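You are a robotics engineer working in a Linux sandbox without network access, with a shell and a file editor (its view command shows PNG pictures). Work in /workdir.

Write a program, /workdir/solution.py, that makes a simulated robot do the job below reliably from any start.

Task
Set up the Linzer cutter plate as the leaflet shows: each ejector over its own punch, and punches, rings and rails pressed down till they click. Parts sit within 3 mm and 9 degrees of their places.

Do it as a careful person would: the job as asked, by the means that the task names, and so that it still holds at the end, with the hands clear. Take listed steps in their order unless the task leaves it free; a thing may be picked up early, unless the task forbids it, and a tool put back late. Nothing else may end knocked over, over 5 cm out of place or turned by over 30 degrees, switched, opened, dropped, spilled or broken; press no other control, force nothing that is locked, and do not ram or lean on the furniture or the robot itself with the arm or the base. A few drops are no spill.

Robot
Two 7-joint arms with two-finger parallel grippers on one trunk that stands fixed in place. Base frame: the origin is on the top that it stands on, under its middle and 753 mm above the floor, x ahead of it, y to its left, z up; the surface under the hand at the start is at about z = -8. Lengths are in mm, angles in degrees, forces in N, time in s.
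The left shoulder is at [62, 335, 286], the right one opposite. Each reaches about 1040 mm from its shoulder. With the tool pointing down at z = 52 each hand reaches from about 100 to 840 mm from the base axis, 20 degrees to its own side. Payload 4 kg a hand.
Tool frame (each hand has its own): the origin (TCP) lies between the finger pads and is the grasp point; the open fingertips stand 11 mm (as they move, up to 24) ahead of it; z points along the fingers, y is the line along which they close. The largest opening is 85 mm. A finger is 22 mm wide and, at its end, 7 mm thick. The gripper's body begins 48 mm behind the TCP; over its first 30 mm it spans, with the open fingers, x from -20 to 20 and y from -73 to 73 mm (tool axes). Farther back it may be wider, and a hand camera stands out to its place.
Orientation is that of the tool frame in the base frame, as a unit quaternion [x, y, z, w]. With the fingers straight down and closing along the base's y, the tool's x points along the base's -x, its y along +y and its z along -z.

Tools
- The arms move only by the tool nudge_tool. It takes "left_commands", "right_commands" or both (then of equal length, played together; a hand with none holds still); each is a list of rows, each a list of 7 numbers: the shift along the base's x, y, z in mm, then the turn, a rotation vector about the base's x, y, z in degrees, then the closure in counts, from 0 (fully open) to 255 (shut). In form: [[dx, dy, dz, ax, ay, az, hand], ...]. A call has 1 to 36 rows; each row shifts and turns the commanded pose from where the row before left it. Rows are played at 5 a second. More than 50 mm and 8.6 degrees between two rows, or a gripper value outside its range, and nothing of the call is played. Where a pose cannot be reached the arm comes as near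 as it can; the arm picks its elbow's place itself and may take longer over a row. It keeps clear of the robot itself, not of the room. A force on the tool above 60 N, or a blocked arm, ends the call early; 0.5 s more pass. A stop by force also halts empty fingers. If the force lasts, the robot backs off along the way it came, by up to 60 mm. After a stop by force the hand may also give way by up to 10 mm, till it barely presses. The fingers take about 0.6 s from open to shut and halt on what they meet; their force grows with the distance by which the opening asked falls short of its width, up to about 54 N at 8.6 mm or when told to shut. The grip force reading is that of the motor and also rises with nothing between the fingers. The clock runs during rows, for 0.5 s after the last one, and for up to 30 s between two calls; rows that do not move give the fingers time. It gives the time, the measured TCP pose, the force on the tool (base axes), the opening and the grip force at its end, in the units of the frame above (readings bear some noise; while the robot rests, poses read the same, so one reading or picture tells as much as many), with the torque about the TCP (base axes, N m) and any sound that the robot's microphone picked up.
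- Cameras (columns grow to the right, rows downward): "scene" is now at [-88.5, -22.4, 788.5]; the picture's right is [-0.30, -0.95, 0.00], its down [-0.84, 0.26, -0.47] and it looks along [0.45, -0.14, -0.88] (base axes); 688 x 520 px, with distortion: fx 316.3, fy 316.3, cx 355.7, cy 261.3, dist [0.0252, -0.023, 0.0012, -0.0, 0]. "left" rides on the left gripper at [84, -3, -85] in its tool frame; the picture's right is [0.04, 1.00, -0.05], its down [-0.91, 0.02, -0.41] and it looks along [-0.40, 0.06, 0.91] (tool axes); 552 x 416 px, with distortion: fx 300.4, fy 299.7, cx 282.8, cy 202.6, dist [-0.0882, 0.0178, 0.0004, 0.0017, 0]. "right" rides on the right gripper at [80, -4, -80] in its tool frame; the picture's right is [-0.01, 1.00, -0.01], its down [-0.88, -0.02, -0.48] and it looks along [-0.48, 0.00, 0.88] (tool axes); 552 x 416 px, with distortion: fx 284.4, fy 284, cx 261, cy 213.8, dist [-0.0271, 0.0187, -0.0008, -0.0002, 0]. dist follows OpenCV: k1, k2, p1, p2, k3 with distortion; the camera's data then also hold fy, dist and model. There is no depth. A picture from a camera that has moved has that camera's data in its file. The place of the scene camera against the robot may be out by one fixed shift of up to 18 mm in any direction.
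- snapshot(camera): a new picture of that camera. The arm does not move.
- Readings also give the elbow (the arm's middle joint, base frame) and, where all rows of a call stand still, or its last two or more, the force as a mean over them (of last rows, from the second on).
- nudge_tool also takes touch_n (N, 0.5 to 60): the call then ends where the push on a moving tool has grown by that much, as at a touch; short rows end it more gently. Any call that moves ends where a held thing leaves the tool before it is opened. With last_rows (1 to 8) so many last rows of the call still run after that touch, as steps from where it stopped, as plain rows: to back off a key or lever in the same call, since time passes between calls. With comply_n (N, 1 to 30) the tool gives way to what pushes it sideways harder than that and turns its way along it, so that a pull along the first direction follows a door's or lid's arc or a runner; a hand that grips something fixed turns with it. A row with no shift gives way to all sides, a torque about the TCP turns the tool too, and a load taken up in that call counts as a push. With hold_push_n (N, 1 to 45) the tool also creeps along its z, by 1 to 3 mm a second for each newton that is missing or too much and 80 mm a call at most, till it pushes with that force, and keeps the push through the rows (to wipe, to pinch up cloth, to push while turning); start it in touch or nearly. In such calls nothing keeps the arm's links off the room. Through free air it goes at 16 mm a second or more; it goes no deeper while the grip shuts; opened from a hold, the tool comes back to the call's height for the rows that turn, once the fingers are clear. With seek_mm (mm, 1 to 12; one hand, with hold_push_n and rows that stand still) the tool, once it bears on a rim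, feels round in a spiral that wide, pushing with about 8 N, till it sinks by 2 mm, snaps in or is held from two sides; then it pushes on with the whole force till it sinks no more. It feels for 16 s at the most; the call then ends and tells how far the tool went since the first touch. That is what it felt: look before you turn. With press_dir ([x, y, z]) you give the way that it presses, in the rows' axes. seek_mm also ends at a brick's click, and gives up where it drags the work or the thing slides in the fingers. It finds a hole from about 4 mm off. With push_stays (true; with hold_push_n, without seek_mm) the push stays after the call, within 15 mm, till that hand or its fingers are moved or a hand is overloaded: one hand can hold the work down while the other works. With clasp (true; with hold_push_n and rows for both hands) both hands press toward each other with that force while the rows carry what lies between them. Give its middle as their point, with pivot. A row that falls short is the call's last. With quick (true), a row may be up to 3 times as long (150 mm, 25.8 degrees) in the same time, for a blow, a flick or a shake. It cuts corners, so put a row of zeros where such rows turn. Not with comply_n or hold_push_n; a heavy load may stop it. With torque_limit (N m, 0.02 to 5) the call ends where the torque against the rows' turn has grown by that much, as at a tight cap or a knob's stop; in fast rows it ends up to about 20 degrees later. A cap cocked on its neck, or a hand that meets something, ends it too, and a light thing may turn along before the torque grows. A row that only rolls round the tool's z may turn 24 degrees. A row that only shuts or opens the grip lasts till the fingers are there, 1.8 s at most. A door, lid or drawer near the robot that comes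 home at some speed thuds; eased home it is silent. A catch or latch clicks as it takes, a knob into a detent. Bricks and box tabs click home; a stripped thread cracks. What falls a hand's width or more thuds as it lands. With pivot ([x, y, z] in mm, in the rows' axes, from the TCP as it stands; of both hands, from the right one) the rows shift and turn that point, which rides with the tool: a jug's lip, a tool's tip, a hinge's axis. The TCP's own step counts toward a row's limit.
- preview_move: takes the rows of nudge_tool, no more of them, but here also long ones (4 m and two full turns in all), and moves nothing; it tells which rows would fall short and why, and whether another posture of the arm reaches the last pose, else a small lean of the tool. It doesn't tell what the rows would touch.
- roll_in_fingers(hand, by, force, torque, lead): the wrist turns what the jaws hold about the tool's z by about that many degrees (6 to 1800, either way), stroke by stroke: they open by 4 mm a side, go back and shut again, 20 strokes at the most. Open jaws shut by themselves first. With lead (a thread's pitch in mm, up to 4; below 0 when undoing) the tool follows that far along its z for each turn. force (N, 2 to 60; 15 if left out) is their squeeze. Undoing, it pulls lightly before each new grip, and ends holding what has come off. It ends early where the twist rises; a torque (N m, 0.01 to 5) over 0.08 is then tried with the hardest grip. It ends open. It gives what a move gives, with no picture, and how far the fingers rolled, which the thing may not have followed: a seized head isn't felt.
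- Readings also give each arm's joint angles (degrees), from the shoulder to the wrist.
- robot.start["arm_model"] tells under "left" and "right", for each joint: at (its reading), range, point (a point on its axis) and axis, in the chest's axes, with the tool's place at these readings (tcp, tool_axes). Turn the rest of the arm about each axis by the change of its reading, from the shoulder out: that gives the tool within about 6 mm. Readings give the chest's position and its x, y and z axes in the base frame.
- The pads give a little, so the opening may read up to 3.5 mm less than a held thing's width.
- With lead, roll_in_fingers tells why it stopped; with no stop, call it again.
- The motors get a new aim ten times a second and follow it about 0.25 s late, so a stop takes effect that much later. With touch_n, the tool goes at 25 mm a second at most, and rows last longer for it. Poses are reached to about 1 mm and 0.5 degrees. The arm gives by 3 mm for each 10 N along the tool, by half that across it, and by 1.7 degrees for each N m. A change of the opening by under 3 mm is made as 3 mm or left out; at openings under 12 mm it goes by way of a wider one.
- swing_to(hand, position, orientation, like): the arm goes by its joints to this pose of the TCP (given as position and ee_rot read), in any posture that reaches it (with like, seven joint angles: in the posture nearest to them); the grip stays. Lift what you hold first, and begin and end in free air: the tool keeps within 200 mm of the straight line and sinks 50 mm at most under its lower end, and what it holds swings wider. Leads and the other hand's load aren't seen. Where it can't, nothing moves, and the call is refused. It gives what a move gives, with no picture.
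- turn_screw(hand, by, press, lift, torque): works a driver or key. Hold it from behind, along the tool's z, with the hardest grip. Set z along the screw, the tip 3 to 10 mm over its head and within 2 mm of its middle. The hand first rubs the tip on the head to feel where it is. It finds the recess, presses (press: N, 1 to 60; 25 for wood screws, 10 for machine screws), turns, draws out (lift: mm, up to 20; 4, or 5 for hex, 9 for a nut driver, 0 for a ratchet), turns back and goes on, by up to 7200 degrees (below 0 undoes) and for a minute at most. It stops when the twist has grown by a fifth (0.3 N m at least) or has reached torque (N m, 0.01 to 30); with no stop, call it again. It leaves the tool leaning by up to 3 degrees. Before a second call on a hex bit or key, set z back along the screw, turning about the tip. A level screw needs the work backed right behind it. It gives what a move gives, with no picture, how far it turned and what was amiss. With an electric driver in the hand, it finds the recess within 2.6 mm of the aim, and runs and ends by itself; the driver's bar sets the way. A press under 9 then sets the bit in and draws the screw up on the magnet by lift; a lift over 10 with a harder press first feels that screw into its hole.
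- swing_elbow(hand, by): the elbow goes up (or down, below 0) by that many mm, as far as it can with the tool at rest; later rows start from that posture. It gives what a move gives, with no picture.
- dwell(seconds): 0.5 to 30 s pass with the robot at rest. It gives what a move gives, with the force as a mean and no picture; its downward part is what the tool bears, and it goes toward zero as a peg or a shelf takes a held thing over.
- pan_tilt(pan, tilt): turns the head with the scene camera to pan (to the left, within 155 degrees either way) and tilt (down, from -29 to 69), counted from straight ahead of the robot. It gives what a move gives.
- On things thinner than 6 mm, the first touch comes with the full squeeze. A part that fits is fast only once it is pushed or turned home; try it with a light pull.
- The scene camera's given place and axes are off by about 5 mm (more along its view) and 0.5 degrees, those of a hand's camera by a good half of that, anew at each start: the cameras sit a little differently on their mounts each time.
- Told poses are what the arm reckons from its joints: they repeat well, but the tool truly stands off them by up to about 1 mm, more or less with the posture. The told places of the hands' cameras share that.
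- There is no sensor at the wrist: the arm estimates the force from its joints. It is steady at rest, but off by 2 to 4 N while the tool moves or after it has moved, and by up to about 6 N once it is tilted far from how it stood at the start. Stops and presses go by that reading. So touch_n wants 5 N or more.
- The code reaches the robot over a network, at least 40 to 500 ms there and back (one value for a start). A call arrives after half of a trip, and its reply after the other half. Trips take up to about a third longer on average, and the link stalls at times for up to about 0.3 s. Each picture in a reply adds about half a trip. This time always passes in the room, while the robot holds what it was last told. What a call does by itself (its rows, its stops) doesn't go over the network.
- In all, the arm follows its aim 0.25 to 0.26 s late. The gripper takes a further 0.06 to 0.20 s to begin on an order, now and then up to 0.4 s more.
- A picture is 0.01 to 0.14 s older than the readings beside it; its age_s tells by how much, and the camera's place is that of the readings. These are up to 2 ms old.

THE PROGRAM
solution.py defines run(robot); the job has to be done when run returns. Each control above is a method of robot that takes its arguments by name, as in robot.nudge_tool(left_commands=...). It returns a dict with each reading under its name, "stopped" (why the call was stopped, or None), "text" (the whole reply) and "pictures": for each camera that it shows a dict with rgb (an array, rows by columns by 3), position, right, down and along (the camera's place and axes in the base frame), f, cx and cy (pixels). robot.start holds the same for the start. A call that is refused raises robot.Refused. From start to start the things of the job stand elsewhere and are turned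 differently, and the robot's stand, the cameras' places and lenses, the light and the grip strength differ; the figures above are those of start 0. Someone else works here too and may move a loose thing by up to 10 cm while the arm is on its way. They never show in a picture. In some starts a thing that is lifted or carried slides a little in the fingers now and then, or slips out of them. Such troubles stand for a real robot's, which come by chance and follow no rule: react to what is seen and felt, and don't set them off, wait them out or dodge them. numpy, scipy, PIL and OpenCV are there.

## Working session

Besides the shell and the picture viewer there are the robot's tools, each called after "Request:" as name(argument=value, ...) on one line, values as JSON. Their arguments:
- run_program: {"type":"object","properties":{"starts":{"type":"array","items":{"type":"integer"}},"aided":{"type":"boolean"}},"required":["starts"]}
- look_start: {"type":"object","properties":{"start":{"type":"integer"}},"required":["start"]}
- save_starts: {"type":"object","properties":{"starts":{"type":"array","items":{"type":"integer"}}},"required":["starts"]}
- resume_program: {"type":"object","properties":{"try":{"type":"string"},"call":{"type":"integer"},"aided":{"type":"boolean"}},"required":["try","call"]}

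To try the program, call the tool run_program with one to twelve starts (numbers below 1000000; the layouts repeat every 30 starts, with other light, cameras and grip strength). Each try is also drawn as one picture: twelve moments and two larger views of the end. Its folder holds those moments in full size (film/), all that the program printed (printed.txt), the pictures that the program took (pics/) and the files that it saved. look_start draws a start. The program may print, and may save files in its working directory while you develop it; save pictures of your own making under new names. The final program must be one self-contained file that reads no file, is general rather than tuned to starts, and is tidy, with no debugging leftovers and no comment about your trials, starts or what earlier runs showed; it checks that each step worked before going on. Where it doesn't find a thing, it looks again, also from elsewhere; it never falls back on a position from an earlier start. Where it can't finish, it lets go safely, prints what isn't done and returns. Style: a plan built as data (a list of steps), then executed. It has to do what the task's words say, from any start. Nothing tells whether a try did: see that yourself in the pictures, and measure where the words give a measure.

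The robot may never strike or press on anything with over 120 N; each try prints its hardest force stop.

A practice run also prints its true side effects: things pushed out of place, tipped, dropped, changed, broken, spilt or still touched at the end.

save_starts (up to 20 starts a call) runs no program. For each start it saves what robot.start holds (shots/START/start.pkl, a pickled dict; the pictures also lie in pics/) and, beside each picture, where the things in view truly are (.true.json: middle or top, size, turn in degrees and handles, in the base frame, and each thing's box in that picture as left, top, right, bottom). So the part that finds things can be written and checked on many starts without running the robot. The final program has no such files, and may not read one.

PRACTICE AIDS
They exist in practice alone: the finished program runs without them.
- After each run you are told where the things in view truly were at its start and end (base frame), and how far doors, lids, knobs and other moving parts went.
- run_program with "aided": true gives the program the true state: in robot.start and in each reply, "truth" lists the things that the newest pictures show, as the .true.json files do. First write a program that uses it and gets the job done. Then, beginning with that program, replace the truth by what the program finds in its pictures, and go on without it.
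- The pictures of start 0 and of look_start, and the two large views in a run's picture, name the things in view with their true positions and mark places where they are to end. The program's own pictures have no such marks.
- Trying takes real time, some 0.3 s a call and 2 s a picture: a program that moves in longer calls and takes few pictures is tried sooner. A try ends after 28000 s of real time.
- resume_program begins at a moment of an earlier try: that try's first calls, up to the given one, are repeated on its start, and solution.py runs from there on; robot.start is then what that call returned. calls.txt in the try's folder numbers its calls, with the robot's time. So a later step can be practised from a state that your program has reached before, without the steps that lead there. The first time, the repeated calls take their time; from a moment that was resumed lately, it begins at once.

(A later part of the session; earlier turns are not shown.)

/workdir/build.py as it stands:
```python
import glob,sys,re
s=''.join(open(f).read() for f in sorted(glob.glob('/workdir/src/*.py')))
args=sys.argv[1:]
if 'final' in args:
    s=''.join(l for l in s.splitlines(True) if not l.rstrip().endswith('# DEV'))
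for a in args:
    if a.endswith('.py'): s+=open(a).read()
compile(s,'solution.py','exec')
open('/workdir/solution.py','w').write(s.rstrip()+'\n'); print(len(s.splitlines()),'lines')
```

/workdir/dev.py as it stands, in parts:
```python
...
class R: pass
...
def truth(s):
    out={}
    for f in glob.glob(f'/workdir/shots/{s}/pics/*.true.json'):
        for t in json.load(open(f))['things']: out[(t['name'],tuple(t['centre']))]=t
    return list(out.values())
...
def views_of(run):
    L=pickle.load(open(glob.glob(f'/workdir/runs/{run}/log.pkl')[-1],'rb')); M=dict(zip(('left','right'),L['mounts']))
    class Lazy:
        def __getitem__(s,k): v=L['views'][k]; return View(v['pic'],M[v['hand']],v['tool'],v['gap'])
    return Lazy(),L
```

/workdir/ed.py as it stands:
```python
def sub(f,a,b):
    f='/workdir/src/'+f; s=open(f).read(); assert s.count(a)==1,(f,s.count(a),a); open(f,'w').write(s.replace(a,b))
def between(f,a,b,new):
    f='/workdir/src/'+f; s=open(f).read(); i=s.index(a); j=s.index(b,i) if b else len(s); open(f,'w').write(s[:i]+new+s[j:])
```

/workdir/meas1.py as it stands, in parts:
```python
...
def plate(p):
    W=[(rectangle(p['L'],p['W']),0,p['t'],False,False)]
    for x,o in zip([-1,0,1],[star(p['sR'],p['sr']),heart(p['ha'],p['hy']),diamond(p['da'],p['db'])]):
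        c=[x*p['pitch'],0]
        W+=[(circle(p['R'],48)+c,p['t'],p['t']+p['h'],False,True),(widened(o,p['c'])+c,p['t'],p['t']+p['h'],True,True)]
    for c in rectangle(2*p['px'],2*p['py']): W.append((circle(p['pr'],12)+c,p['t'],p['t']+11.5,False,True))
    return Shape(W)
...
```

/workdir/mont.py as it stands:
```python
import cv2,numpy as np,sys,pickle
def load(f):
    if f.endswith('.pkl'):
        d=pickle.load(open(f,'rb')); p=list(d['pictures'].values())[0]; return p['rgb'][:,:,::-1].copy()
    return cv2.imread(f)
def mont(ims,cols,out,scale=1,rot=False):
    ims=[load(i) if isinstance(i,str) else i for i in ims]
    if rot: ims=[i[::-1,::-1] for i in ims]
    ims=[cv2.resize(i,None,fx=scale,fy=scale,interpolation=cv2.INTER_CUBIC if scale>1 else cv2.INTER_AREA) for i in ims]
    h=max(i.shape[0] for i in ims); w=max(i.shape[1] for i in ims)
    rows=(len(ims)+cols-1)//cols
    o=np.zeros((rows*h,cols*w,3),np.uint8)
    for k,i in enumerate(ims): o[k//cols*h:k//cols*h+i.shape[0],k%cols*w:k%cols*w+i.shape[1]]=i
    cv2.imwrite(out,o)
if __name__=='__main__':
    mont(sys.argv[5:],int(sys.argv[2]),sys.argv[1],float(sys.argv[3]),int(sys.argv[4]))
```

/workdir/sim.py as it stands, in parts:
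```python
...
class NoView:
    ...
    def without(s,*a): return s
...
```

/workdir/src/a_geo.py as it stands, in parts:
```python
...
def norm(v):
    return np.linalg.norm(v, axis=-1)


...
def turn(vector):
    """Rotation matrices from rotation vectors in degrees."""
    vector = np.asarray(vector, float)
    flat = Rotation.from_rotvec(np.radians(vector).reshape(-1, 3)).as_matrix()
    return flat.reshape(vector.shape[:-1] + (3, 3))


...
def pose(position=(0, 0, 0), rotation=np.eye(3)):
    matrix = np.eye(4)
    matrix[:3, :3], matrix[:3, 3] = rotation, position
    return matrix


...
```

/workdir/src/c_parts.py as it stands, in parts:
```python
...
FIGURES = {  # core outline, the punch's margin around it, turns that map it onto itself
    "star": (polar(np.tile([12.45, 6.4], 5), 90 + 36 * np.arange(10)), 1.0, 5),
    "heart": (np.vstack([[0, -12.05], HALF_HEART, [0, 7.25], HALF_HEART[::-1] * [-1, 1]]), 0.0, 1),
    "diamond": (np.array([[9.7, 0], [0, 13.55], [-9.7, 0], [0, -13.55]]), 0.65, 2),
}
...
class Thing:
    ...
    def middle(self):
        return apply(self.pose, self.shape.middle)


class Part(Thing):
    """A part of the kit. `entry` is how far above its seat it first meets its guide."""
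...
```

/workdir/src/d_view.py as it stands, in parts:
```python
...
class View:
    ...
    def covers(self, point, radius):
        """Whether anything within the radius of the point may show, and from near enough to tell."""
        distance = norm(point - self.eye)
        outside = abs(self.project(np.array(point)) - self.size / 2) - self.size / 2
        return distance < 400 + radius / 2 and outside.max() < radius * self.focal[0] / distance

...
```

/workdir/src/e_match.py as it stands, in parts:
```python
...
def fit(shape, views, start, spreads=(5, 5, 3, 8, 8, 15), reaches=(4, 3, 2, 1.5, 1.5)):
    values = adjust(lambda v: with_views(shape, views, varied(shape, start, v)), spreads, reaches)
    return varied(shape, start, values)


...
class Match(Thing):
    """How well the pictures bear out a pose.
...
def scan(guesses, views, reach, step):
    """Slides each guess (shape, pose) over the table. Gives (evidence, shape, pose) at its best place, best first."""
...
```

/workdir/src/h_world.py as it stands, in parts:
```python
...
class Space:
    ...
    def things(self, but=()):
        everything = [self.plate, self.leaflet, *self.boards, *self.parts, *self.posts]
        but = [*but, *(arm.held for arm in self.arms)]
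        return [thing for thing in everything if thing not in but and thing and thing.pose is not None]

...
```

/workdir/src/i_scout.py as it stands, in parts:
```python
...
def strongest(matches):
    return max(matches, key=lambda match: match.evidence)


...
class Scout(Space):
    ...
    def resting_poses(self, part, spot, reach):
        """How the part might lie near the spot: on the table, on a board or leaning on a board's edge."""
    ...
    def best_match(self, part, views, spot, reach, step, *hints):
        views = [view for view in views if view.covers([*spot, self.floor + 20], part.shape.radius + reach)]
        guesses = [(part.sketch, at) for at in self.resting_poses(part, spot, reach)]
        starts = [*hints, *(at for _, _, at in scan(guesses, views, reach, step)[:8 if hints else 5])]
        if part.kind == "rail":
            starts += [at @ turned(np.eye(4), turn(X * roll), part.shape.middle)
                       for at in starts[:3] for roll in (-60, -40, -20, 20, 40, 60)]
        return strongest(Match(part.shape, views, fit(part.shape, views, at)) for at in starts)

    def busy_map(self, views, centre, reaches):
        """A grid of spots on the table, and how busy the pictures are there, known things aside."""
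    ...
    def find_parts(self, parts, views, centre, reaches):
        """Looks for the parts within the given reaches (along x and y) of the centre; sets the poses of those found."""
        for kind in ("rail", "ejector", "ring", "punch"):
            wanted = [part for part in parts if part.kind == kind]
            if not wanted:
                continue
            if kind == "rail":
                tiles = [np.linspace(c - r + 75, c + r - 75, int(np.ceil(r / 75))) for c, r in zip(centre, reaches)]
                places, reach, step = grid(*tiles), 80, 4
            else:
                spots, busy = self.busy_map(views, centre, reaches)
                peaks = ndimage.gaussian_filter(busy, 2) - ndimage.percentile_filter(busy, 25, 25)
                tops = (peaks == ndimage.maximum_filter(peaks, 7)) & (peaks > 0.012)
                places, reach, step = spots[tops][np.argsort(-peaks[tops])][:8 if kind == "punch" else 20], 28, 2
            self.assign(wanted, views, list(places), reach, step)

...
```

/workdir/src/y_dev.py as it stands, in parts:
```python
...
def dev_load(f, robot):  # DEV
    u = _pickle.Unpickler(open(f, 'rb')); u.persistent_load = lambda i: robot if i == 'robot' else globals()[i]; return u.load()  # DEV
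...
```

View /workdir/v/a.png

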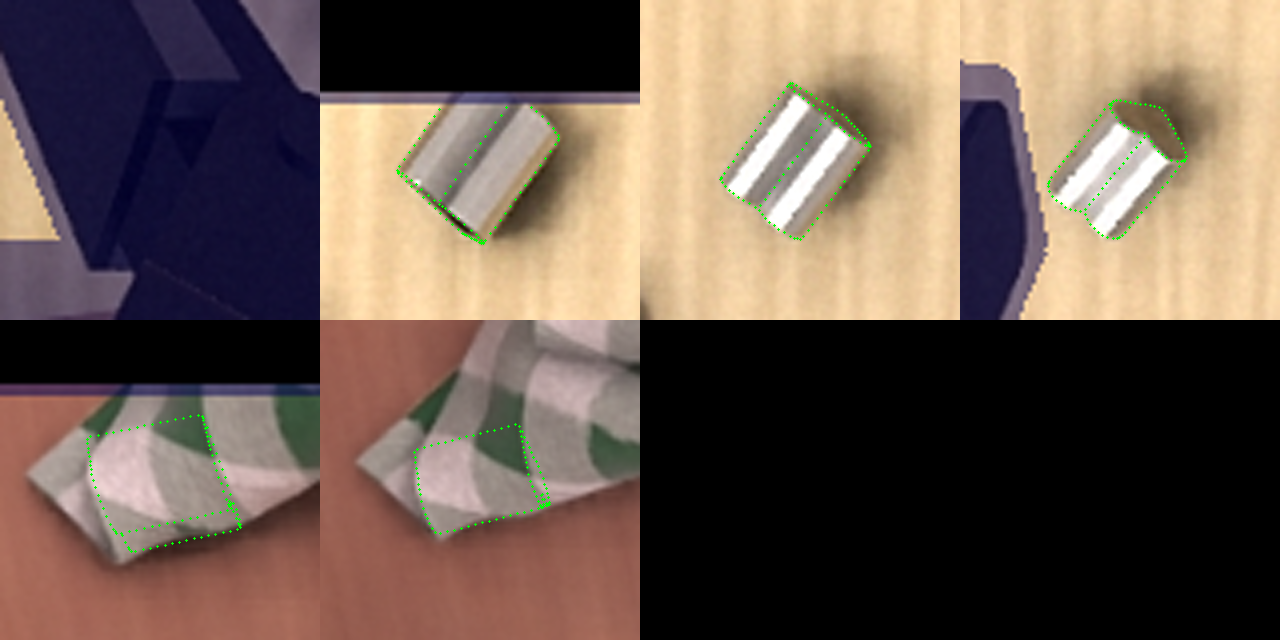

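```bash
cd /workdir; cat > t2.py <<'E'
exec(open('dev.py').read())
for run in sorted(glob.glob('runs/01[89]*')+glob.glob('runs/020*')):
    run=run[5:]
    V,L=views_of(run); w=dev_load(sorted(glob.glob(f'runs/{run}/state*'))[0],R()); views=[V[i] for i in range(14)]; w.doubted=[]
    k=int(run.split('start')[1])%30
    P=[p for p in w.parts if p.kind=='punch']
    T=[p.middle[:2] for p in P if p.pose is not None]
    if k==0: T.append(np.array([272,79]))
    if k==13: T.append(np.array([357,247]))
    for p in P: p.pose=None
    spots, busy = w.busy_map(views, [335, w.plate.middle[1]], [240, 540])
    peaks = ndimage.gaussian_filter(busy, 2) - ndimage.percentile_filter(busy, 25, 25)
    tops = (peaks == ndimage.maximum_filter(peaks, 7)) & (peaks > 0.012)
    o=np.argsort(-peaks[tops]); pl=spots[tops][o]; pv=peaks[tops][o]
    print(run,len(pl),[(int(norm(pl-t).argmin()),round(norm(pl-t).min()),round(pv[norm(pl-t).argmin()],3)) for t in T])
D=[]
for s in range(40):
    T=truth(s); pc=[np.array(t['centre']) for t in T if 'plate' in t['name']][0]
    D+=[(np.array(t['centre'])-pc*[0,1,0])[:2] for t in T if any(n in t['name'] for n in ('punch','ring','eject','rail'))]
print(np.min(D,0),np.max(D,0))
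E
python3 t2.py
```

```text
018_start61 12 [(0, 1, 0.098), (2, 7, 0.073), (3, 12, 0.071)]
018_start68 13 [(0, 2, 0.144), (1, 12, 0.083), (2, 2, 0.066)]
019_start62 13 [(1, 2, 0.106), (4, 6, 0.052), (2, 12, 0.059)]
019_start82 18 [(0, 1, 0.152), (1, 2, 0.124), (3, 9, 0.066)]
019_start87 21 [(1, 2, 0.108), (0, 10, 0.116), (3, 10, 0.071)]
019_start89 9 [(0, 0, 0.108), (3, 12, 0.054), (2, 10, 0.056)]
020_start101 12 [(0, 2, 0.122), (1, 7, 0.093), (2, 12, 0.068)]
020_start103 8 [(3, 10, 0.056), (0, 8, 0.071), (1, 11, 0.06)]
020_start106 15 [(0, 2, 0.131), (2, 7, 0.07), (1, 7, 0.09)]
020_start108 19 [(0, 1, 0.114), (5, 15, 0.054), (3, 11, 0.064)]
020_start111 10 [(1, 11, 0.091), (4, 18, 0.039), (2, 9, 0.05)]
020_start90 11 [(1, 2, 0.1), (6, 39, 0.027), (5, 10, 0.045), (4, 9, 0.055)]
020_start91 24 [(0, 2, 0.138), (2, 7, 0.094), (3, 9, 0.093)]
020_start95 8 [(6, 8, 0.035), (4, 11, 0.039), (3, 12, 0.041)]
[ 133. -508.] [513. 470.]
```

```bash
cd /workdir; cat > t1.py <<'E'
exec(open('dev.py').read())
run='020_start90'
V,L=views_of(run); w=dev_load(sorted(glob.glob(f'runs/{run}/state*'))[0],R()); views=[V[i] for i in range(14)]; w.doubted=[]
w.parts=[p for p in w.parts if p.kind!='punch']; P=[Part('punch',n,w.scale) for n in FIGURES]; w.parts+=P
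bm=w.best_match
def b(part,views,spot,*a):
    m=bm(part,views,spot,*a); print(part.name,spot,m.middle.round(),round(m.share,2),round(m.merit,2),round(m.evidence)); return m
w.best_match=b
w.find_parts(P, views, [335, w.plate.middle[1]], [240, 540])
print([(t['name'],t['centre']) for t in truth(0) if 'punch' in t['name']])
E
python3 t1.py
```

```text
star punch [ 343.  -731.3] [ 332. -730.    5.] 0.39 -0.12 14
star punch [331.  232.7] [329. 233.   7.] 0.67 1.3 87
star punch [ 303.  -731.3] [ 283. -731.    6.] 0.39 0.0 17
star punch [ 447.  -731.3] [ 454. -736.    4.] 0.41 0.3 29
star punch [279.   84.7] [272.  78.  18.] 0.52 0.32 116
star punch [427.  236.7] [436. 234.   5.] 0.46 0.49 48
star punch [ 287.  -631.3] [ 256. -604.    7.] 0.75 -0.35 46
star punch [ 491.  -587.3] [ 494. -573.    4.] 0.34 -0.47 -5
heart punch [ 343.  -731.3] [ 339. -728.    3.] 0.48 -0.03 35
heart punch [331.  232.7] [329. 234.   7.] 0.5 0.58 33
heart punch [ 303.  -731.3] [ 282. -729.    7.] 0.56 0.04 60
heart punch [ 447.  -731.3] [ 441. -738.    8.] 0.53 0.73 49
heart punch [279.   84.7] [271.  79.  19.] 0.59 0.62 115
heart punch [427.  236.7] [436. 233.   6.] 0.64 1.04 94
heart punch [ 287.  -631.3] [ 260. -603.   11.] 0.73 -0.28 48
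heart punch [ 491.  -587.3] [ 489. -580.    4.] 0.47 0.09 25
diamond punch [ 343.  -731.3] [ 340. -729.    1.] 0.56 0.09 46
diamond punch [331.  232.7] [331. 232.   6.] 0.4 -0.13 12
diamond punch [ 303.  -731.3] [ 285. -732.    6.] 0.48 0.26 35
diamond punch [ 447.  -731.3] [ 442. -741.    4.] 0.46 0.41 34
diamond punch [279.   84.7] [272.  78.  21.] 0.57 0.66 96
diamond punch [427.  236.7] [437. 234.   3.] 0.76 1.48 134
diamond punch [ 287.  -631.3] [ 260. -608.    4.] 0.72 -0.21 40
diamond punch [ 491.  -587.3] [ 497. -574.    6.] 0.41 -0.39 18
[7 v0] assign diamond punch [437. 234.   3.] 0.76 1.5 []
star punch [427.  236.7] [434. 212.   3.] 0.33 -1.17 -9
heart punch [427.  236.7] [436. 215.   5.] 0.33 -0.07 -4
[7 v0] assign star punch [329. 233.   7.] 0.67 1.3 []
heart punch [331.  232.7] [343. 214.   7.] 0.41 -0.9 17
[8 v0] assign heart punch [ 441. -738.    8.] 0.53 0.7 [(0.59, 0.6)]
[('star punch', [331.0, 233.0, 6.0]), ('heart punch', [272.0, 79.0, 16.0]), ('diamond punch', [437.0, 234.0, 3.0]), ('punch board', [333.0, 81.0, -1.0])]
```

```bash
cd /workdir; cat > t2.py <<'E'
exec(open('dev.py').read())
rng=np.random.default_rng(0); res=[]
runs=sorted(glob.glob('runs/01[89]*')+glob.glob('runs/020*'))[int(sys.argv[1])::2]
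for run in runs:
    run=run[5:]
    V,L=views_of(run); w=dev_load(sorted(glob.glob(f'runs/{run}/state*'))[0],R()); views=[V[i] for i in range(14)]; w.doubted=[]
    k=int(run.split('start')[1])%30
    P=[p for p in w.parts if p.kind=='punch']
    T={p.figure:p.middle[:2] for p in P if p.pose is not None}
    if k==0: T['heart']=np.array([272,79])
    if k==13: T['star']=np.array([357,247])
    for p in P: p.pose=None
    clear=[view.without(w.things(w.boards), [w.plate]) for view in views]
    for n,t in T.items():
        part=Part('punch',n,w.scale); out=[]
        for j in range(3):
            spot=t+rng.uniform(-10,10,2)
            vs = [view for view in clear if view.covers([*spot, w.floor + 20], part.shape.radius + 28)]
            guesses = [(part.sketch, at) for at in w.resting_poses(part, spot, 28)]
            found=scan(guesses, vs, 28, 2)
            ms=[Match(part.shape, vs, fit(part.shape, vs, at)) for _,_,at in found[:20]]
            b=strongest(ms[:5])
            rolled=[b]+[Match(part.shape, vs, fit(part.shape, vs, b.pose@pose(rotation=turn(Z*a)))) for a in (-60,-40,-20,20,40,60)]
            out.append([strongest(ms[:n]).merit for n in (5,11,20)]+[strongest(rolled).merit, max(m.merit for m in ms[:5]), max(m.merit for m in ms[:11])])
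        out=np.array(out); res.append(out.max()-out)
        if np.ptp(out)>0.15: print(run,n,out.T.round(1).tolist())
res=np.vstack(res); print(res.mean(0),(res>0.3).mean(0))
E
python3 t2.py 0 & python3 t2.py 1; wait
```

```text
020_start111 heart [[0.6, 0.5, 0.6], [0.2, 0.6, 0.6], [0.2, 0.6, 0.6], [0.6, 0.5, 0.5], [0.6, 0.7, 0.7], [0.6, 0.7, 0.7]]
[0.02 0.02 0.02 0.02 0.01 0.01] [0.   0.02 0.02 0.   0.   0.  ]
020_start95 heart [[1.0, 0.9, 0.9], [1.0, 0.9, 0.7], [1.0, 0.7, 0.7], [1.0, 0.9, 0.9], [1.0, 1.0, 1.0], [1.0, 1.0, 1.0]]
020_start95 diamond [[1.4, 1.5, 1.4], [1.6, 1.6, 1.5], [1.6, 1.6, 1.5], [1.5, 1.5, 1.5], [1.4, 1.5, 1.4], [1.6, 1.6, 1.5]]
[0.02 0.02 0.02 0.02 0.02 0.01] [0. 0. 0. 0. 0. 0.]
```

```bash
cd /workdir; cat > e1.py <<'E'
from ed import *
sub('i_scout.py','[:8 if hints else 5])]','[:10])]')
sub('i_scout.py','[:8 if kind == "punch" else 20]','[:12 if kind == "punch" else 20]')
sub('y_dev.py','< 2700','< 3600')
E
python3 e1.py; python3 t1.py | tail -5; python3 build.py; cat sim.py | head -80
```

```text
heart punch [427.  236.7] [433. 213.  11.] 0.36 0.05 3
[13 v0] assign heart punch [271.  79.  16.] 0.64 1.4 []
star punch [279.   84.7] [274.  76.  18.] 0.31 -0.24 -2
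[13 v0] assign star punch [329. 233.   7.] 0.67 1.3 [(0.41, 0.3)]
[('star punch', [331.0, 233.0, 6.0]), ('heart punch', [272.0, 79.0, 16.0]), ('diamond punch', [437.0, 234.0, 3.0]), ('punch board', [333.0, 81.0, -1.0])]
1995 lines
"""Offline kinematic rehearsal: truth-based layout, no pictures, no contact."""
exec(open('/workdir/dev.py').read())
import io,contextlib
VERB=os.environ.get('V')
LOGS=[]
def log(*a):
    LOGS.append(' '.join(map(str,a)))
    if VERB: print(' '.join(LOGS[-1].split())[:420]); a[0]=='TROUBLE' and print('    at',[(f.name,f.lineno) for f in __import__('traceback').extract_tb(a[1].__traceback__)])
class Refused(Exception): pass
class Fake:
    Refused=Refused
    def __init__(s,k):
        s.start=pickle.load(open(f'/workdir/shots/{k}/start.pkl','rb')); s.lk={h:Linkage(s.start['arm_model'][h],np.array(s.start['chest position'])) for h in ('left','right')}
        s.q={h:np.array(s.start[h+'_joint angles']) for h in s.lk}; s.gap={h:85. for h in s.lk}; s.aim={h:s.tool(h) for h in s.lk}; s.start.update(s.reply()); s.width=0; s.rows=0; s.swings=0; s.high=[]; s.minapart=999
    def tool(s,h): return pose(*(v[0] for v in s.lk[h].forward(s.q[h][None])[:2]))
    def reply(s,text='',stopped=None):
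        r=dict(text=text,stopped=stopped,clock=0)
        for h in s.lk:
            t=s.tool(h); r.update({h+'_position':t[:3,3],h+'_ee_rot':Rotation.from_matrix(t[:3,:3]).as_quat(),h+'_joint angles':s.q[h],h+'_finger_gap':s.gap[h],h+'_force':np.zeros(3),h+'_finger_force':0})
        return r
    def apart(s,h,qs):
        o='left' if h=='right' else 'right'; return s.lk[h].apart(qs,s.lk[o].spine(s.q[o][None],True)[0]).min()
    def run_rows(s,h,rows):
        aim,q,short=s.aim[h],s.q[h],False
        for r in rows:
            aim=pose(aim[:3,3]+r[:3],turn(r[3:6])@aim[:3,:3]); n=s.lk[h].follow(q[None],aim,5)
            if len(n) and s.apart(h,n)>(118 if s.w.other(s.w.arms[h=='right']).held is None else 60): q=n[0]
            else: short=True
        return aim,q,short
    def nudge_tool(s,left_commands=None,right_commands=None,**k):
        h,rows=('left',left_commands) if left_commands else ('right',right_commands)
        s.aim[h],s.q[h],short=s.run_rows(h,rows); c=rows[-1][6]; s.rows+=len(rows)
        if short: log('SHORT',h,s.aim[h][:3,3],s.q[h].round())
        if c<255 or s.gap[h]!=getattr(s,'w'+h,-1): s.gap[h]=s.width if c==255 else float(np.interp(-c,[-252,-220,-190,-160,-130,-100,0],[0,11.2,21.6,31.7,41.6,52.1,85])); setattr(s,'w'+h,s.gap[h] if c==255 else -1)
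        return s.reply()
    def preview_move(s,left_commands=None,right_commands=None):
        h,rows=('left',left_commands) if left_commands else ('right',right_commands)
        return s.reply('fall short' if s.run_rows(h,rows)[2] else '')
    def swing_to(s,hand,position,orientation,like):
        g=qpose(position,orientation); n=s.lk[hand].follow(np.array([like]),g)
        if not len(n) or s.apart(hand,np.linspace(s.q[hand],n[0],8))<118: raise Refused('no way')
        s.q[hand],s.aim[hand]=n[0],g; s.swings+=1; return s.reply()
class NoView:
    def __init__(s,tool): s.tool=tool
    def without(s,*a): return s
Arm.look=lambda s: NoView(s.tool)
def fit(shape,views,start,*a): return start
class Match(Thing):
    def __init__(s,shape,views,at): super().__init__('m',shape,at); s.share=s.merit=s.length=s.evidence=0.9
def _press(s,most):
    start=s.tool; s.move(s.linkage.pressing(s.posture,start,50),stride=8); log('deflect',s.side,round(s.miss(start)[0])); s.move(start); c=s.robot.w.clicks(); s.clicks+=int(c); return not c
Arm.press=_press
class Sim(Fitter):
    def clicks(s): return s.cur.kind!='ring' or norm(apply(inverse(s.plate.pose),s.cur.middle)[0:1]/s.scale-s.cur.native)<10
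    def press_home(s,arm,part): s.cur=part; s.robot.width=0; super().press_home(arm,part)
    def close_on(s,arm,part,width): s.robot.width=width; super().close_on(arm,part,width)
    def check_hold(s,arm): return NoView(arm.tool)
    def check_plate(s,v): return True
    def hollowness(s,*a): return 0
    def tell_ends(s,*a): pass
    def best_match(s,part,views,spot,reach,step,hint): m=Match(part.shape,views,hint); m.merit=float(part.pose is hint); return m
    def calibrate(s,*a): pass
    def route(s,arm,goal,posture):
        path,sweep=super().route(arm,goal,posture)
        if arm.held: P=np.array(path)[:,:3,3]; s.robot.high.append((round(P[:,2].max()),round(norm(np.diff(P,axis=0)).sum()),len(P)))
        return path,sweep
    def setup(s,k,rng):
        T=truth(k); N={t['name']:t for t in T}; p=N['cutter plate']; s.scale=p['size'][0]/240 if p['size'][0]>200 else p['size'][1]/240; s.floor=p['foot_top_z'][0]
        s.plate=Thing('plate',plate_shape(s.scale,list(FIGURES)),pose([*p['centre'][:2],s.floor-BEVEL],turn(Z*p['yaw']))); s.pockets=list(FIGURES)
        l=N['cutter plate leaflet']; s.leaflet=Thing('leaflet',slab(470,350,6),pose([l['centre'][0]+8,l['centre'][1],s.floor+141],turn(Z*l['yaw'])@turn(54*X)))
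        s.look_round()
        s.boards=[Thing('board',slab(*t['size']),pose([*t['centre'][:2],s.floor],turn(Z*t['yaw']))) for t in T if 'board' in t['name']]
        s.clutter=[Thing("unsurveyed table", slab(400, 500, 90, 100), pose([335, s.plate.middle[1] - 770, s.floor]))]
        for t in T:
            a,kind=t['name'].split()[0],t['name'].split()[-1]
            if kind not in ('punch','ejector','ring','rail'): continue
            part=Part(kind,a if a in FIGURES else '',s.scale); h=np.diff(t['foot_top_z'])[0]; R=turn(Z*rng.uniform(0,360))
            if kind=='rail': R=turn(Z*t['yaw'])@turn(X*(90 if 45<t['tilt']<135 else 0))
            elif kind=='punch' and 55<t['tilt']<125:
                hull=part.shape.outline[ConvexHull(part.shape.outline).vertices]; L=norm(np.roll(hull,-1,0)-hull); n=side_normals(hull)[rng.choice(len(L),p=L**2/(L**2).sum())]
```

Request:
run_program(starts=[120,141,133,136,123,124,126,127])

```text
start 120: the program ran to its end; ended at 1050 s after 648 calls; force stops 0; side effects: none; picture: runs/021_start120/film.png
truly, at the start (base frame, mm): star ejector middle [200.0, -138.0, 0.0], turned 53.0 degrees; heart ejector middle [202.0, 33.0, 8.0], turned 33.0 degrees; diamond ejector middle [364.0, 132.0, 12.0], turned 151.0 degrees; star punch middle [331.0, 233.0, 6.0], turned -58.0 degrees; fluted ring middle [275.0, -456.0, 19.0], turned 43.0 degrees; heart punch middle [272.0, 79.0, 16.0], turned -39.0 degrees; fluted ring middle [352.0, -557.0, 19.0], turned -83.0 degrees; diamond punch middle [437.0, 234.0, 3.0], turned -105.0 degrees; fluted ring middle [237.0, -294.0, 6.0], turned -140.0 degrees; roller rail middle [411.0, -496.0, 14.0], turned -63.0 degrees; roller rail middle [219.0, -559.0, 1.0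], turned 111.0 degrees; cutter plate leaflet middle [598.0, -178.0, 125.0], turned -87.0 degrees; ring board middle [366.0, -495.0, -1.0], turned -78.0 degrees; punch board middle [333.0, 81.0, -1.0], turned -91.0 degrees; cutter plate middle [356.0, -192.0, 6.0], turned -87.0 degrees; green towel middle [333.0, -778.0, 18.0], its own corners [[367.0, -735.0, -4.0], [231.0, -826.0, 20.0], [350.0, -719.0, -6.0], [478.0, -746.0, -3.0]], 16% lying open
truly, at the end (base frame, mm): star ejector middle [349.0, -117.0, 18.0], turned 58.0 degrees; heart ejector middle [354.0, -189.0, 18.0], turned -85.0 degrees; diamond ejector middle [358.0, -262.0, 18.0], turned 93.0 degrees; star punch middle [350.0, -117.0, 20.0], turned -87.0 degrees; fluted ring middle [349.0, -117.0, 20.0], turned -27.0 degrees; heart punch middle [353.0, -189.0, 20.0], turned -88.0 degrees; fluted ring middle [354.0, -189.0, 20.0], turned 153.0 degrees; diamond punch middle [358.0, -261.0, 20.0], turned 92.0 degrees; fluted ring middle [358.0, -261.0, 20.0], turned -146.0 degrees; roller rail middle [410.0, -186.0, 20.0], turned 93.0 degrees; roller rail middle [297.0, -193.0, 20.0], turned -87.0 degrees; green towel middle [333.0, -778.0, 18.0], its own corners [[367.0, -735.0, -4.0], [231.0, -826.0, 20.0], [350.0, -719.0, -6.0], [478.0, -746.0, -3.0]], 16% lying open; punch board middle [333.0, 81.0, -1.0], turned -91.0 degrees; ring board middle [366.0, -495.0, -1.0], turned -79.0 degrees
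Trying again: the diamond punch is not where it was.
Trying again: the ring does not click there.
done 11

start 141: the program ran to its end; ended at 2083 s after 1272 calls; force stops 0; side effects: none; picture: runs/021_start141/film.png
truly, at the start (base frame, mm): star ejector middle [327.0, 320.0, 10.0], turned -63.0 degrees; heart ejector middle [420.0, 261.0, 10.0], turned 89.0 degrees; diamond ejector middle [321.0, 177.0, 10.0], turned -123.0 degrees; star punch middle [190.0, 364.0, 1.0], turned 0.0 degrees; fluted ring middle [234.0, -332.0, 17.0], turned 153.0 degrees; heart punch middle [232.0, 307.0, 14.0], turned -82.0 degrees; fluted ring middle [215.0, -396.0, 17.0], turned -106.0 degrees; diamond punch middle [435.0, -25.0, 1.0], turned 77.0 degrees; fluted ring middle [380.0, -341.0, 17.0], turned -15.0 degrees; roller rail middle [322.0, -404.0, 11.0], turned -71.0 degrees; roller rail middle [339.0, -541.0, 6.0], turned 1.0 degrees; cutter plate leaflet middle [564.0, -110.0, 130.0], turned -88.0 degrees; green towel middle [281.0, -702.0, 17.0], its own corners [[316.0, -660.0, -5.0], [178.0, -747.0, 19.0], [299.0, -643.0, -7.0], [427.0, -674.0, -4.0]], 16% lying open; cutter plate middle [321.0, -116.0, 5.0], turned -88.0 degrees; ring board middle [328.0, -391.0, -3.0], turned -88.0 degrees
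truly, at the end (base frame, mm): star ejector middle [320.0, -48.0, 17.0], turned -89.0 degrees; heart ejector middle [321.0, -120.0, 17.0], turned -90.0 degrees; diamond ejector middle [322.0, -191.0, 17.0], turned -92.0 degrees; star punch middle [319.0, -48.0, 19.0], turned 55.0 degrees; fluted ring middle [320.0, -49.0, 19.0], turned 151.0 degrees; heart punch middle [321.0, -120.0, 19.0], turned -91.0 degrees; fluted ring middle [321.0, -120.0, 19.0], turned -179.0 degrees; diamond punch middle [322.0, -192.0, 19.0], turned -90.0 degrees; fluted ring middle [322.0, -192.0, 19.0], turned -120.0 degrees; roller rail middle [377.0, -119.0, 19.0], turned -89.0 degrees; roller rail middle [339.0, -541.0, 6.0], turned 1.0 degrees; green towel middle [281.0, -702.0, 17.0], its own corners [[316.0, -660.0, -5.0], [178.0, -747.0, 19.0], [299.0, -643.0, -7.0], [427.0, -674.0, -4.0]], 16% lying open; punch board middle [292.0, 201.0, -3.0], turned -89.0 degrees; ring board middle [328.0, -391.0, -3.0], turned -88.0 degrees
Trying again: the right hand has no clear way.
Trying again: the right hand has no clear way.
Trying again: the right hand has no clear way.
Trying again: the heart punch slipped out.
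Trying again: the ring does not click there.
Trying again: the ring does not click there.
Trying again: the rail does not stand in its seat.
Trying again: neither hand can get at the rail.
Trying again: neither hand can get at the rail.
Trying again: neither hand can get at the rail.
Trying again: the rail is nowhere to be seen.
Trying again: the rail is not where it was.
Trying again: neither hand can get at the rail.
Trying again: neither hand can get at the rail.
Trying again: neither hand can get at the rail.
Trying again: neither hand can get at the rail.
Trying again: the rail is not where it was.
Trying again: the rail is nowhere to be seen.
Trying again: the rail is not where it was.
Trying again: neither hand can get at the rail.
Trying again: neither hand can get at the rail.
Trying again: neither hand can get at the rail.
Trying again: neither hand can get at the rail.
NOT DONE rail
done 10

start 133: the program ran to its end; ended at 798 s after 535 calls; force stops 0; side effects: none; picture: runs/021_start133/film.png
truly, at the start (base frame, mm): star ejector middle [236.0, 119.0, 4.0], turned -83.0 degrees; heart ejector middle [411.0, 490.0, 16.0], turned 178.0 degrees; diamond ejector middle [344.0, 335.0, 16.0], turned -34.0 degrees; star punch middle [357.0, 247.0, 23.0], turned 74.0 degrees; fluted ring middle [253.0, -195.0, 23.0], turned -153.0 degrees; heart punch middle [433.0, 339.0, 20.0], turned -29.0 degrees; fluted ring middle [459.0, -25.0, 11.0], turned -97.0 degrees; diamond punch middle [201.0, 444.0, 19.0], turned -159.0 degrees; fluted ring middle [220.0, -306.0, 23.0], turned 7.0 degrees; roller rail middle [326.0, -246.0, 23.0], turned 86.0 degrees; roller rail middle [427.0, -250.0, 23.0], turned 87.0 degrees; cutter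 plate middle [348.0, 85.0, 11.0], turned -89.0 degrees; ring board middle [338.0, -247.0, 2.0], turned -87.0 degrees; cutter plate leaflet middle [605.0, 97.0, 122.0], turned -90.0 degrees; green towel middle [303.0, -500.0, 23.0], its own corners [[338.0, -458.0, 0.0], [199.0, -544.0, 24.0], [322.0, -441.0, -2.0], [449.0, -474.0, 1.0]], 16% lying open; punch board middle [331.0, 368.0, 2.0], turned -85.0 degrees
truly, at the end (base frame, mm): star ejector middle [345.0, 160.0, 23.0], turned -89.0 degrees; heart ejector middle [346.0, 85.0, 23.0], turned -90.0 degrees; diamond ejector middle [347.0, 11.0, 23.0], turned -89.0 degrees; star punch middle [345.0, 161.0, 25.0], turned -18.0 degrees; fluted ring middle [345.0, 160.0, 25.0], turned 150.0 degrees; heart punch middle [345.0, 85.0, 25.0], turned -90.0 degrees; fluted ring middle [346.0, 85.0, 25.0], turned -179.0 degrees; diamond punch middle [346.0, 11.0, 25.0], turned -89.0 degrees; fluted ring middle [346.0, 11.0, 25.0], turned -89.0 degrees; roller rail middle [287.0, 85.0, 25.0], turned 91.0 degrees; roller rail middle [404.0, 86.0, 25.0], turned 90.0 degrees; green towel middle [303.0, -500.0, 23.0], its own corners [[338.0, -458.0, 0.0], [199.0, -544.0, 24.0], [322.0, -441.0, -2.0], [449.0, -474.0, 1.0]], 16% lying open; punch board middle [333.0, 366.0, 2.0], turned -84.0 degrees
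done 11

start 136: the program ran to its end; ended at 2196 s after 1235 calls; force stops 0; side effects: none; picture: runs/021_start136/film.png
truly, at the start (base frame, mm): star ejector middle [355.0, 363.0, 13.0], turned 96.0 degrees; heart ejector middle [449.0, 497.0, 0.0], turned 121.0 degrees; diamond ejector middle [276.0, 252.0, 13.0], turned -138.0 degrees; star punch middle [262.0, 345.0, 20.0], turned -42.0 degrees; fluted ring middle [286.0, -180.0, 20.0], turned -174.0 degrees; heart punch middle [354.0, 291.0, 17.0], turned -62.0 degrees; fluted ring middle [206.0, -21.0, 8.0], turned -57.0 degrees; diamond punch middle [315.0, 497.0, 3.0], turned -163.0 degrees; fluted ring middle [173.0, -384.0, 8.0], turned 21.0 degrees; roller rail middle [335.0, -257.0, 14.0], turned -95.0 degrees; roller rail middle [459.0, -328.0, 11.0], turned 60.0 degrees; cutter plate leaflet middle [604.0, 80.0, 129.0], turned -93.0 degrees; cutter plate middle [353.0, 60.0, 7.0], turned -91.0 degrees; ring board middle [326.0, -266.0, -2.0], turned -112.0 degrees; punch board middle [359.0, 335.0, -2.0], turned -91.0 degrees; green towel middle [287.0, -523.0, 18.0], its own corners [[323.0, -483.0, -4.0], [181.0, -563.0, 20.0], [307.0, -465.0, -6.0], [433.0, -502.0, -3.0]], 16% lying open
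truly, at the end (base frame, mm): star ejector middle [356.0, 138.0, 20.0], turned 53.0 degrees; heart ejector middle [354.0, 60.0, 20.0], turned -91.0 degrees; diamond ejector middle [352.0, -18.0, 20.0], turned -90.0 degrees; star punch middle [356.0, 138.0, 22.0], turned -91.0 degrees; fluted ring middle [355.0, 138.0, 22.0], turned -151.0 degrees; heart punch middle [353.0, 60.0, 22.0], turned -92.0 degrees; fluted ring middle [353.0, 60.0, 22.0], turned -151.0 degrees; diamond punch middle [352.0, -18.0, 22.0], turned -90.0 degrees; fluted ring middle [352.0, -18.0, 22.0], turned -91.0 degrees; roller rail middle [415.0, 59.0, 22.0], turned 89.0 degrees; roller rail middle [459.0, -328.0, 11.0], turned 60.0 degrees; green towel middle [287.0, -523.0, 18.0], its own corners [[323.0, -483.0, -4.0], [181.0, -563.0, 20.0], [307.0, -465.0, -6.0], [433.0, -502.0, -3.0]], 16% lying open; punch board middle [359.0, 335.0, -2.0], turned -91.0 degrees
Trying again: the ring does not click there.
Trying again: the rail is not where it was.
Trying again: the rail is not where it was.
Trying again: the rail is nowhere to be seen.
Trying again: the rail is not where it was.
Trying again: the rail is not where it was.
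Trying again: the rail is nowhere to be seen.
Trying again: the rail is not where it was.
Trying again: the rail is not where it was.
Trying again: the rail is nowhere to be seen.
Trying again: the rail is not where it was.
Trying again: the rail is not where it was.
Trying again: the rail is nowhere to be seen.
Trying again: the rail is not where it was.
Trying again: the rail is not where it was.
Trying again: the rail is nowhere to be seen.
Trying again: the rail is not where it was.
NOT DONE rail
done 10

start 123: the program ran to its end; ended at 1518 s after 1055 calls; force stops 0; side effects: none; picture: runs/021_start123/film.png
truly, at the start (base frame, mm): star ejector middle [175.0, 405.0, 0.0], turned -179.0 degrees; heart ejector middle [385.0, 353.0, 12.0], turned -38.0 degrees; diamond ejector middle [438.0, 409.0, 12.0], turned -122.0 degrees; star punch middle [209.0, 147.0, 8.0], turned -144.0 degrees; fluted ring middle [287.0, -173.0, 19.0], turned -99.0 degrees; heart punch middle [356.0, 469.0, 16.0], turned -16.0 degrees; fluted ring middle [185.0, -50.0, 8.0], turned 1.0 degrees; diamond punch middle [286.0, 242.0, 15.0], turned -7.0 degrees; fluted ring middle [306.0, -366.0, 19.0], turned 82.0 degrees; roller rail middle [366.0, -243.0, 19.0], turned 92.0 degrees; roller rail middle [190.0, -291.0, 8.0], turned -100.0 degrees; cutter plate leaflet middle [579.0, 58.0, 124.0], turned -90.0 degrees; cutter plate middle [333.0, 37.0, 7.0], turned -88.0 degrees; ring board middle [351.0, -255.0, -2.0], turned -76.0 degrees; punch board middle [326.0, 359.0, -2.0], turned -86.0 degrees
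truly, at the end (base frame, mm): 
Trying again: the heart punch slipped out.
Trying again: the diamond punch does not click there.
Trying again: the diamond punch is not where it was.
Trying again: the diamond punch is nowhere to be seen.
Trying again: the diamond punch is not where it was.
Trying again: the diamond punch is not where it was.
Trying again: the diamond punch is not where it was.
Trying again: the diamond punch is nowhere to be seen.
Trying again: the ring does not click there.
Trying again: the rail slipped out.
done 11

start 124: the program ran to its end; ended at 1712 s after 1051 calls; force stops 0; side effects: none; picture: runs/021_start124/film.png
truly, at the start (base frame, mm): star ejector middle [367.0, 305.0, 10.0], turned 51.0 degrees; heart ejector middle [432.0, 339.0, 10.0], turned 109.0 degrees; diamond ejector middle [281.0, 400.0, 10.0], turned 104.0 degrees; star punch middle [212.0, 236.0, 17.0], turned -55.0 degrees; fluted ring middle [319.0, -204.0, 17.0], turned 179.0 degrees; heart punch middle [267.0, 81.0, 2.0], turned -18.0 degrees; fluted ring middle [257.0, -342.0, 10.0], turned -51.0 degrees; diamond punch middle [205.0, 318.0, 13.0], turned -174.0 degrees; fluted ring middle [383.0, -385.0, 17.0], turned 173.0 degrees; roller rail middle [412.0, -261.0, 17.0], turned 121.0 degrees; roller rail middle [477.0, -291.0, 11.0], turned 123.0 degrees; cutter plate leaflet middle [614.0, 39.0, 117.0], turned -84.0 degrees; cutter plate middle [374.0, 13.0, 4.0], turned -84.0 degrees; punch board middle [345.0, 287.0, -4.0], turned -84.0 degrees; green towel middle [381.0, -573.0, 16.0], its own corners [[412.0, -528.0, -6.0], [282.0, -626.0, 18.0], [395.0, -513.0, -8.0], [524.0, -534.0, -5.0]], 16% lying open; ring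 board middle [408.0, -271.0, -4.0], turned -75.0 degrees
truly, at the end (base frame, mm): star ejector middle [366.0, 87.0, 17.0], turned -11.0 degrees; heart ejector middle [374.0, 13.0, 17.0], turned -83.0 degrees; diamond ejector middle [382.0, -60.0, 17.0], turned 96.0 degrees; star punch middle [367.0, 87.0, 19.0], turned -83.0 degrees; fluted ring middle [366.0, 87.0, 19.0], turned 126.0 degrees; heart punch middle [374.0, 13.0, 19.0], turned -84.0 degrees; fluted ring middle [374.0, 14.0, 19.0], turned -23.0 degrees; diamond punch middle [382.0, -60.0, 19.0], turned -85.0 degrees; fluted ring middle [382.0, -60.0, 19.0], turned 127.0 degrees; roller rail middle [414.0, -260.0, 17.0], turned 119.0 degrees; roller rail middle [477.0, -291.0, 11.0], turned 123.0 degrees; green towel middle [381.0, -573.0, 16.0], its own corners [[412.0, -528.0, -6.0], [282.0, -626.0, 18.0], [395.0, -513.0, -8.0], [524.0, -534.0, -5.0]], 16% lying open; punch board middle [344.0, 288.0, -4.0], turned -84.0 degrees
Trying again: the fingers met something on their way to the ring.
Trying again: the ring is nowhere to be seen.
Trying again: the rail is not where it was.
Trying again: the rail is nowhere to be seen.
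Trying again: the rail is nowhere to be seen.
Trying again: the rail is nowhere to be seen.
Trying again: the rail is nowhere to be seen.
Trying again: the rail is nowhere to be seen.
Trying again: the rail is nowhere to be seen.
Trying again: the rail is nowhere to be seen.
Trying again: the rail is nowhere to be seen.
Trying again: the rail is nowhere to be seen.
Trying again: the rail is nowhere to be seen.
Trying again: the rail is nowhere to be seen.
Trying again: the rail is nowhere to be seen.
Trying again: the rail is nowhere to be seen.
Trying again: the rail is nowhere to be seen.
Trying again: the rail is nowhere to be seen.
NOT DONE rail
done 9

start 126: the program ran to its end; ended at 1477 s after 869 calls; force stops 0; side effects: none; picture: runs/021_start126/film.png
truly, at the start (base frame, mm): star ejector middle [253.0, 363.0, 18.0], turned 107.0 degrees; heart ejector middle [243.0, 297.0, 18.0], turned -29.0 degrees; diamond ejector middle [362.0, 332.0, 18.0], turned -111.0 degrees; star punch middle [441.0, 323.0, 25.0], turned 102.0 degrees; fluted ring middle [275.0, -130.0, 25.0], turned 30.0 degrees; heart punch middle [475.0, 413.0, 22.0], turned 9.0 degrees; fluted ring middle [252.0, -224.0, 25.0], turned 73.0 degrees; diamond punch middle [419.0, 275.0, 21.0], turned -66.0 degrees; fluted ring middle [180.0, -293.0, 13.0], turned 127.0 degrees; roller rail middle [372.0, -218.0, 25.0], turned 63.0 degrees; roller rail middle [463.0, -261.0, 20.0], turned 110.0 degrees; cutter plate leaflet middle [610.0, 71.0, 137.0], turned -93.0 degrees; ring board middle [344.0, -211.0, 4.0], turned -87.0 degrees; punch board middle [366.0, 348.0, 4.0], turned -99.0 degrees; cutter plate middle [364.0, 75.0, 12.0], turned -92.0 degrees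; green towel middle [288.0, -506.0, 24.0], its own corners [[325.0, -467.0, 2.0], [181.0, -545.0, 26.0], [309.0, -449.0, 0.0], [434.0, -488.0, 3.0]], 16% lying open
truly, at the end (base frame, mm): star ejector middle [253.0, 363.0, 18.0], turned 107.0 degrees; heart ejector middle [244.0, 297.0, 18.0], turned -29.0 degrees; diamond ejector middle [362.0, 333.0, 18.0], turned -111.0 degrees; star punch middle [365.0, 150.0, 27.0], turned 52.0 degrees; fluted ring middle [275.0, -130.0, 25.0], turned 30.0 degrees; heart punch middle [363.0, 75.0, 27.0], turned -92.0 degrees; fluted ring middle [252.0, -224.0, 25.0], turned 73.0 degrees; diamond punch middle [419.0, 275.0, 21.0], turned -156.0 degrees; fluted ring middle [180.0, -293.0, 13.0], turned 127.0 degrees; roller rail middle [372.0, -218.0, 25.0], turned 63.0 degrees; roller rail middle [463.0, -261.0, 20.0], turned 110.0 degrees; green towel middle [288.0, -506.0, 24.0], its own corners [[325.0, -467.0, 2.0], [181.0, -545.0, 26.0], [309.0, -449.0, 0.0], [434.0, -488.0, 3.0]], 16% lying open; punch board middle [367.0, 348.0, 4.0], turned -99.0 degrees
Trying again: the heart punch is not where it was.
Trying again: the diamond punch is not where it was.
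Trying again: the diamond punch is not where it was.
Trying again: the diamond punch is nowhere to be seen.
Trying again: the diamond punch is not where it was.
Trying again: the diamond punch is not where it was.
Trying again: the diamond punch is nowhere to be seen.
Trying again: the diamond punch is not where it was.
Trying again: the diamond punch is not where it was.
Trying again: the diamond punch is nowhere to be seen.
Trying again: the diamond punch is not where it was.
Trying again: the diamond punch is not where it was.
Trying again: the diamond punch is nowhere to be seen.
Trying again: the diamond punch is not where it was.
Trying again: the diamond punch is not where it was.
Trying again: the diamond punch is nowhere to be seen.
Trying again: the diamond punch is not where it was.
NOT DONE diamond punch
done 2

start 127: the program ran to its end; ended at 816 s after 517 calls; force stops 0; side effects: none; picture: runs/021_start127/film.png
truly, at the start (base frame, mm): star ejector middle [291.0, 108.0, 14.0], turned -66.0 degrees; heart ejector middle [159.0, 283.0, 14.0], turned 137.0 degrees; diamond ejector middle [407.0, 257.0, 14.0], turned -65.0 degrees; star punch middle [196.0, -95.0, 10.0], turned 62.0 degrees; fluted ring middle [302.0, -307.0, 22.0], turned -127.0 degrees; heart punch middle [331.0, 113.0, 19.0], turned -8.0 degrees; fluted ring middle [231.0, -415.0, 22.0], turned -130.0 degrees; diamond punch middle [281.0, 302.0, 18.0], turned 34.0 degrees; fluted ring middle [166.0, -347.0, 10.0], turned 31.0 degrees; roller rail middle [367.0, -396.0, 22.0], turned 164.0 degrees; roller rail middle [265.0, -570.0, 14.0], turned 73.0 degrees; cutter plate leaflet middle [580.0, -122.0, 121.0], turned -84.0 degrees; green towel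 middle [314.0, -703.0, 20.0], its own corners [[346.0, -660.0, -3.0], [214.0, -755.0, 22.0], [331.0, -643.0, -5.0], [458.0, -668.0, 0.0]], 16% lying open; ring board middle [356.0, -393.0, 1.0], turned -86.0 degrees; cutter plate middle [318.0, -117.0, 9.0], turned -85.0 degrees
truly, at the end (base frame, mm): star ejector middle [312.0, -42.0, 22.0], turned -86.0 degrees; heart ejector middle [319.0, -118.0, 22.0], turned -85.0 degrees; diamond ejector middle [325.0, -196.0, 22.0], turned -85.0 degrees; star punch middle [311.0, -41.0, 25.0], turned 59.0 degrees; fluted ring middle [312.0, -41.0, 25.0], turned 155.0 degrees; heart punch middle [318.0, -119.0, 25.0], turned -85.0 degrees; fluted ring middle [319.0, -119.0, 25.0], turned -145.0 degrees; diamond punch middle [325.0, -196.0, 25.0], turned -88.0 degrees; fluted ring middle [325.0, -196.0, 25.0], turned 4.0 degrees; roller rail middle [258.0, -123.0, 25.0], turned -86.0 degrees; roller rail middle [379.0, -114.0, 25.0], turned -85.0 degrees; green towel middle [314.0, -703.0, 20.0], its own corners [[346.0, -660.0, -3.0], [214.0, -756.0, 22.0], [331.0, -642.0, -5.0], [457.0, -668.0, -1.0]], 16% lying open; punch board middle [282.0, 187.0, 1.0], turned -91.0 degrees; ring board middle [356.0, -393.0, 1.0], turned -86.0 degrees
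done 11
```

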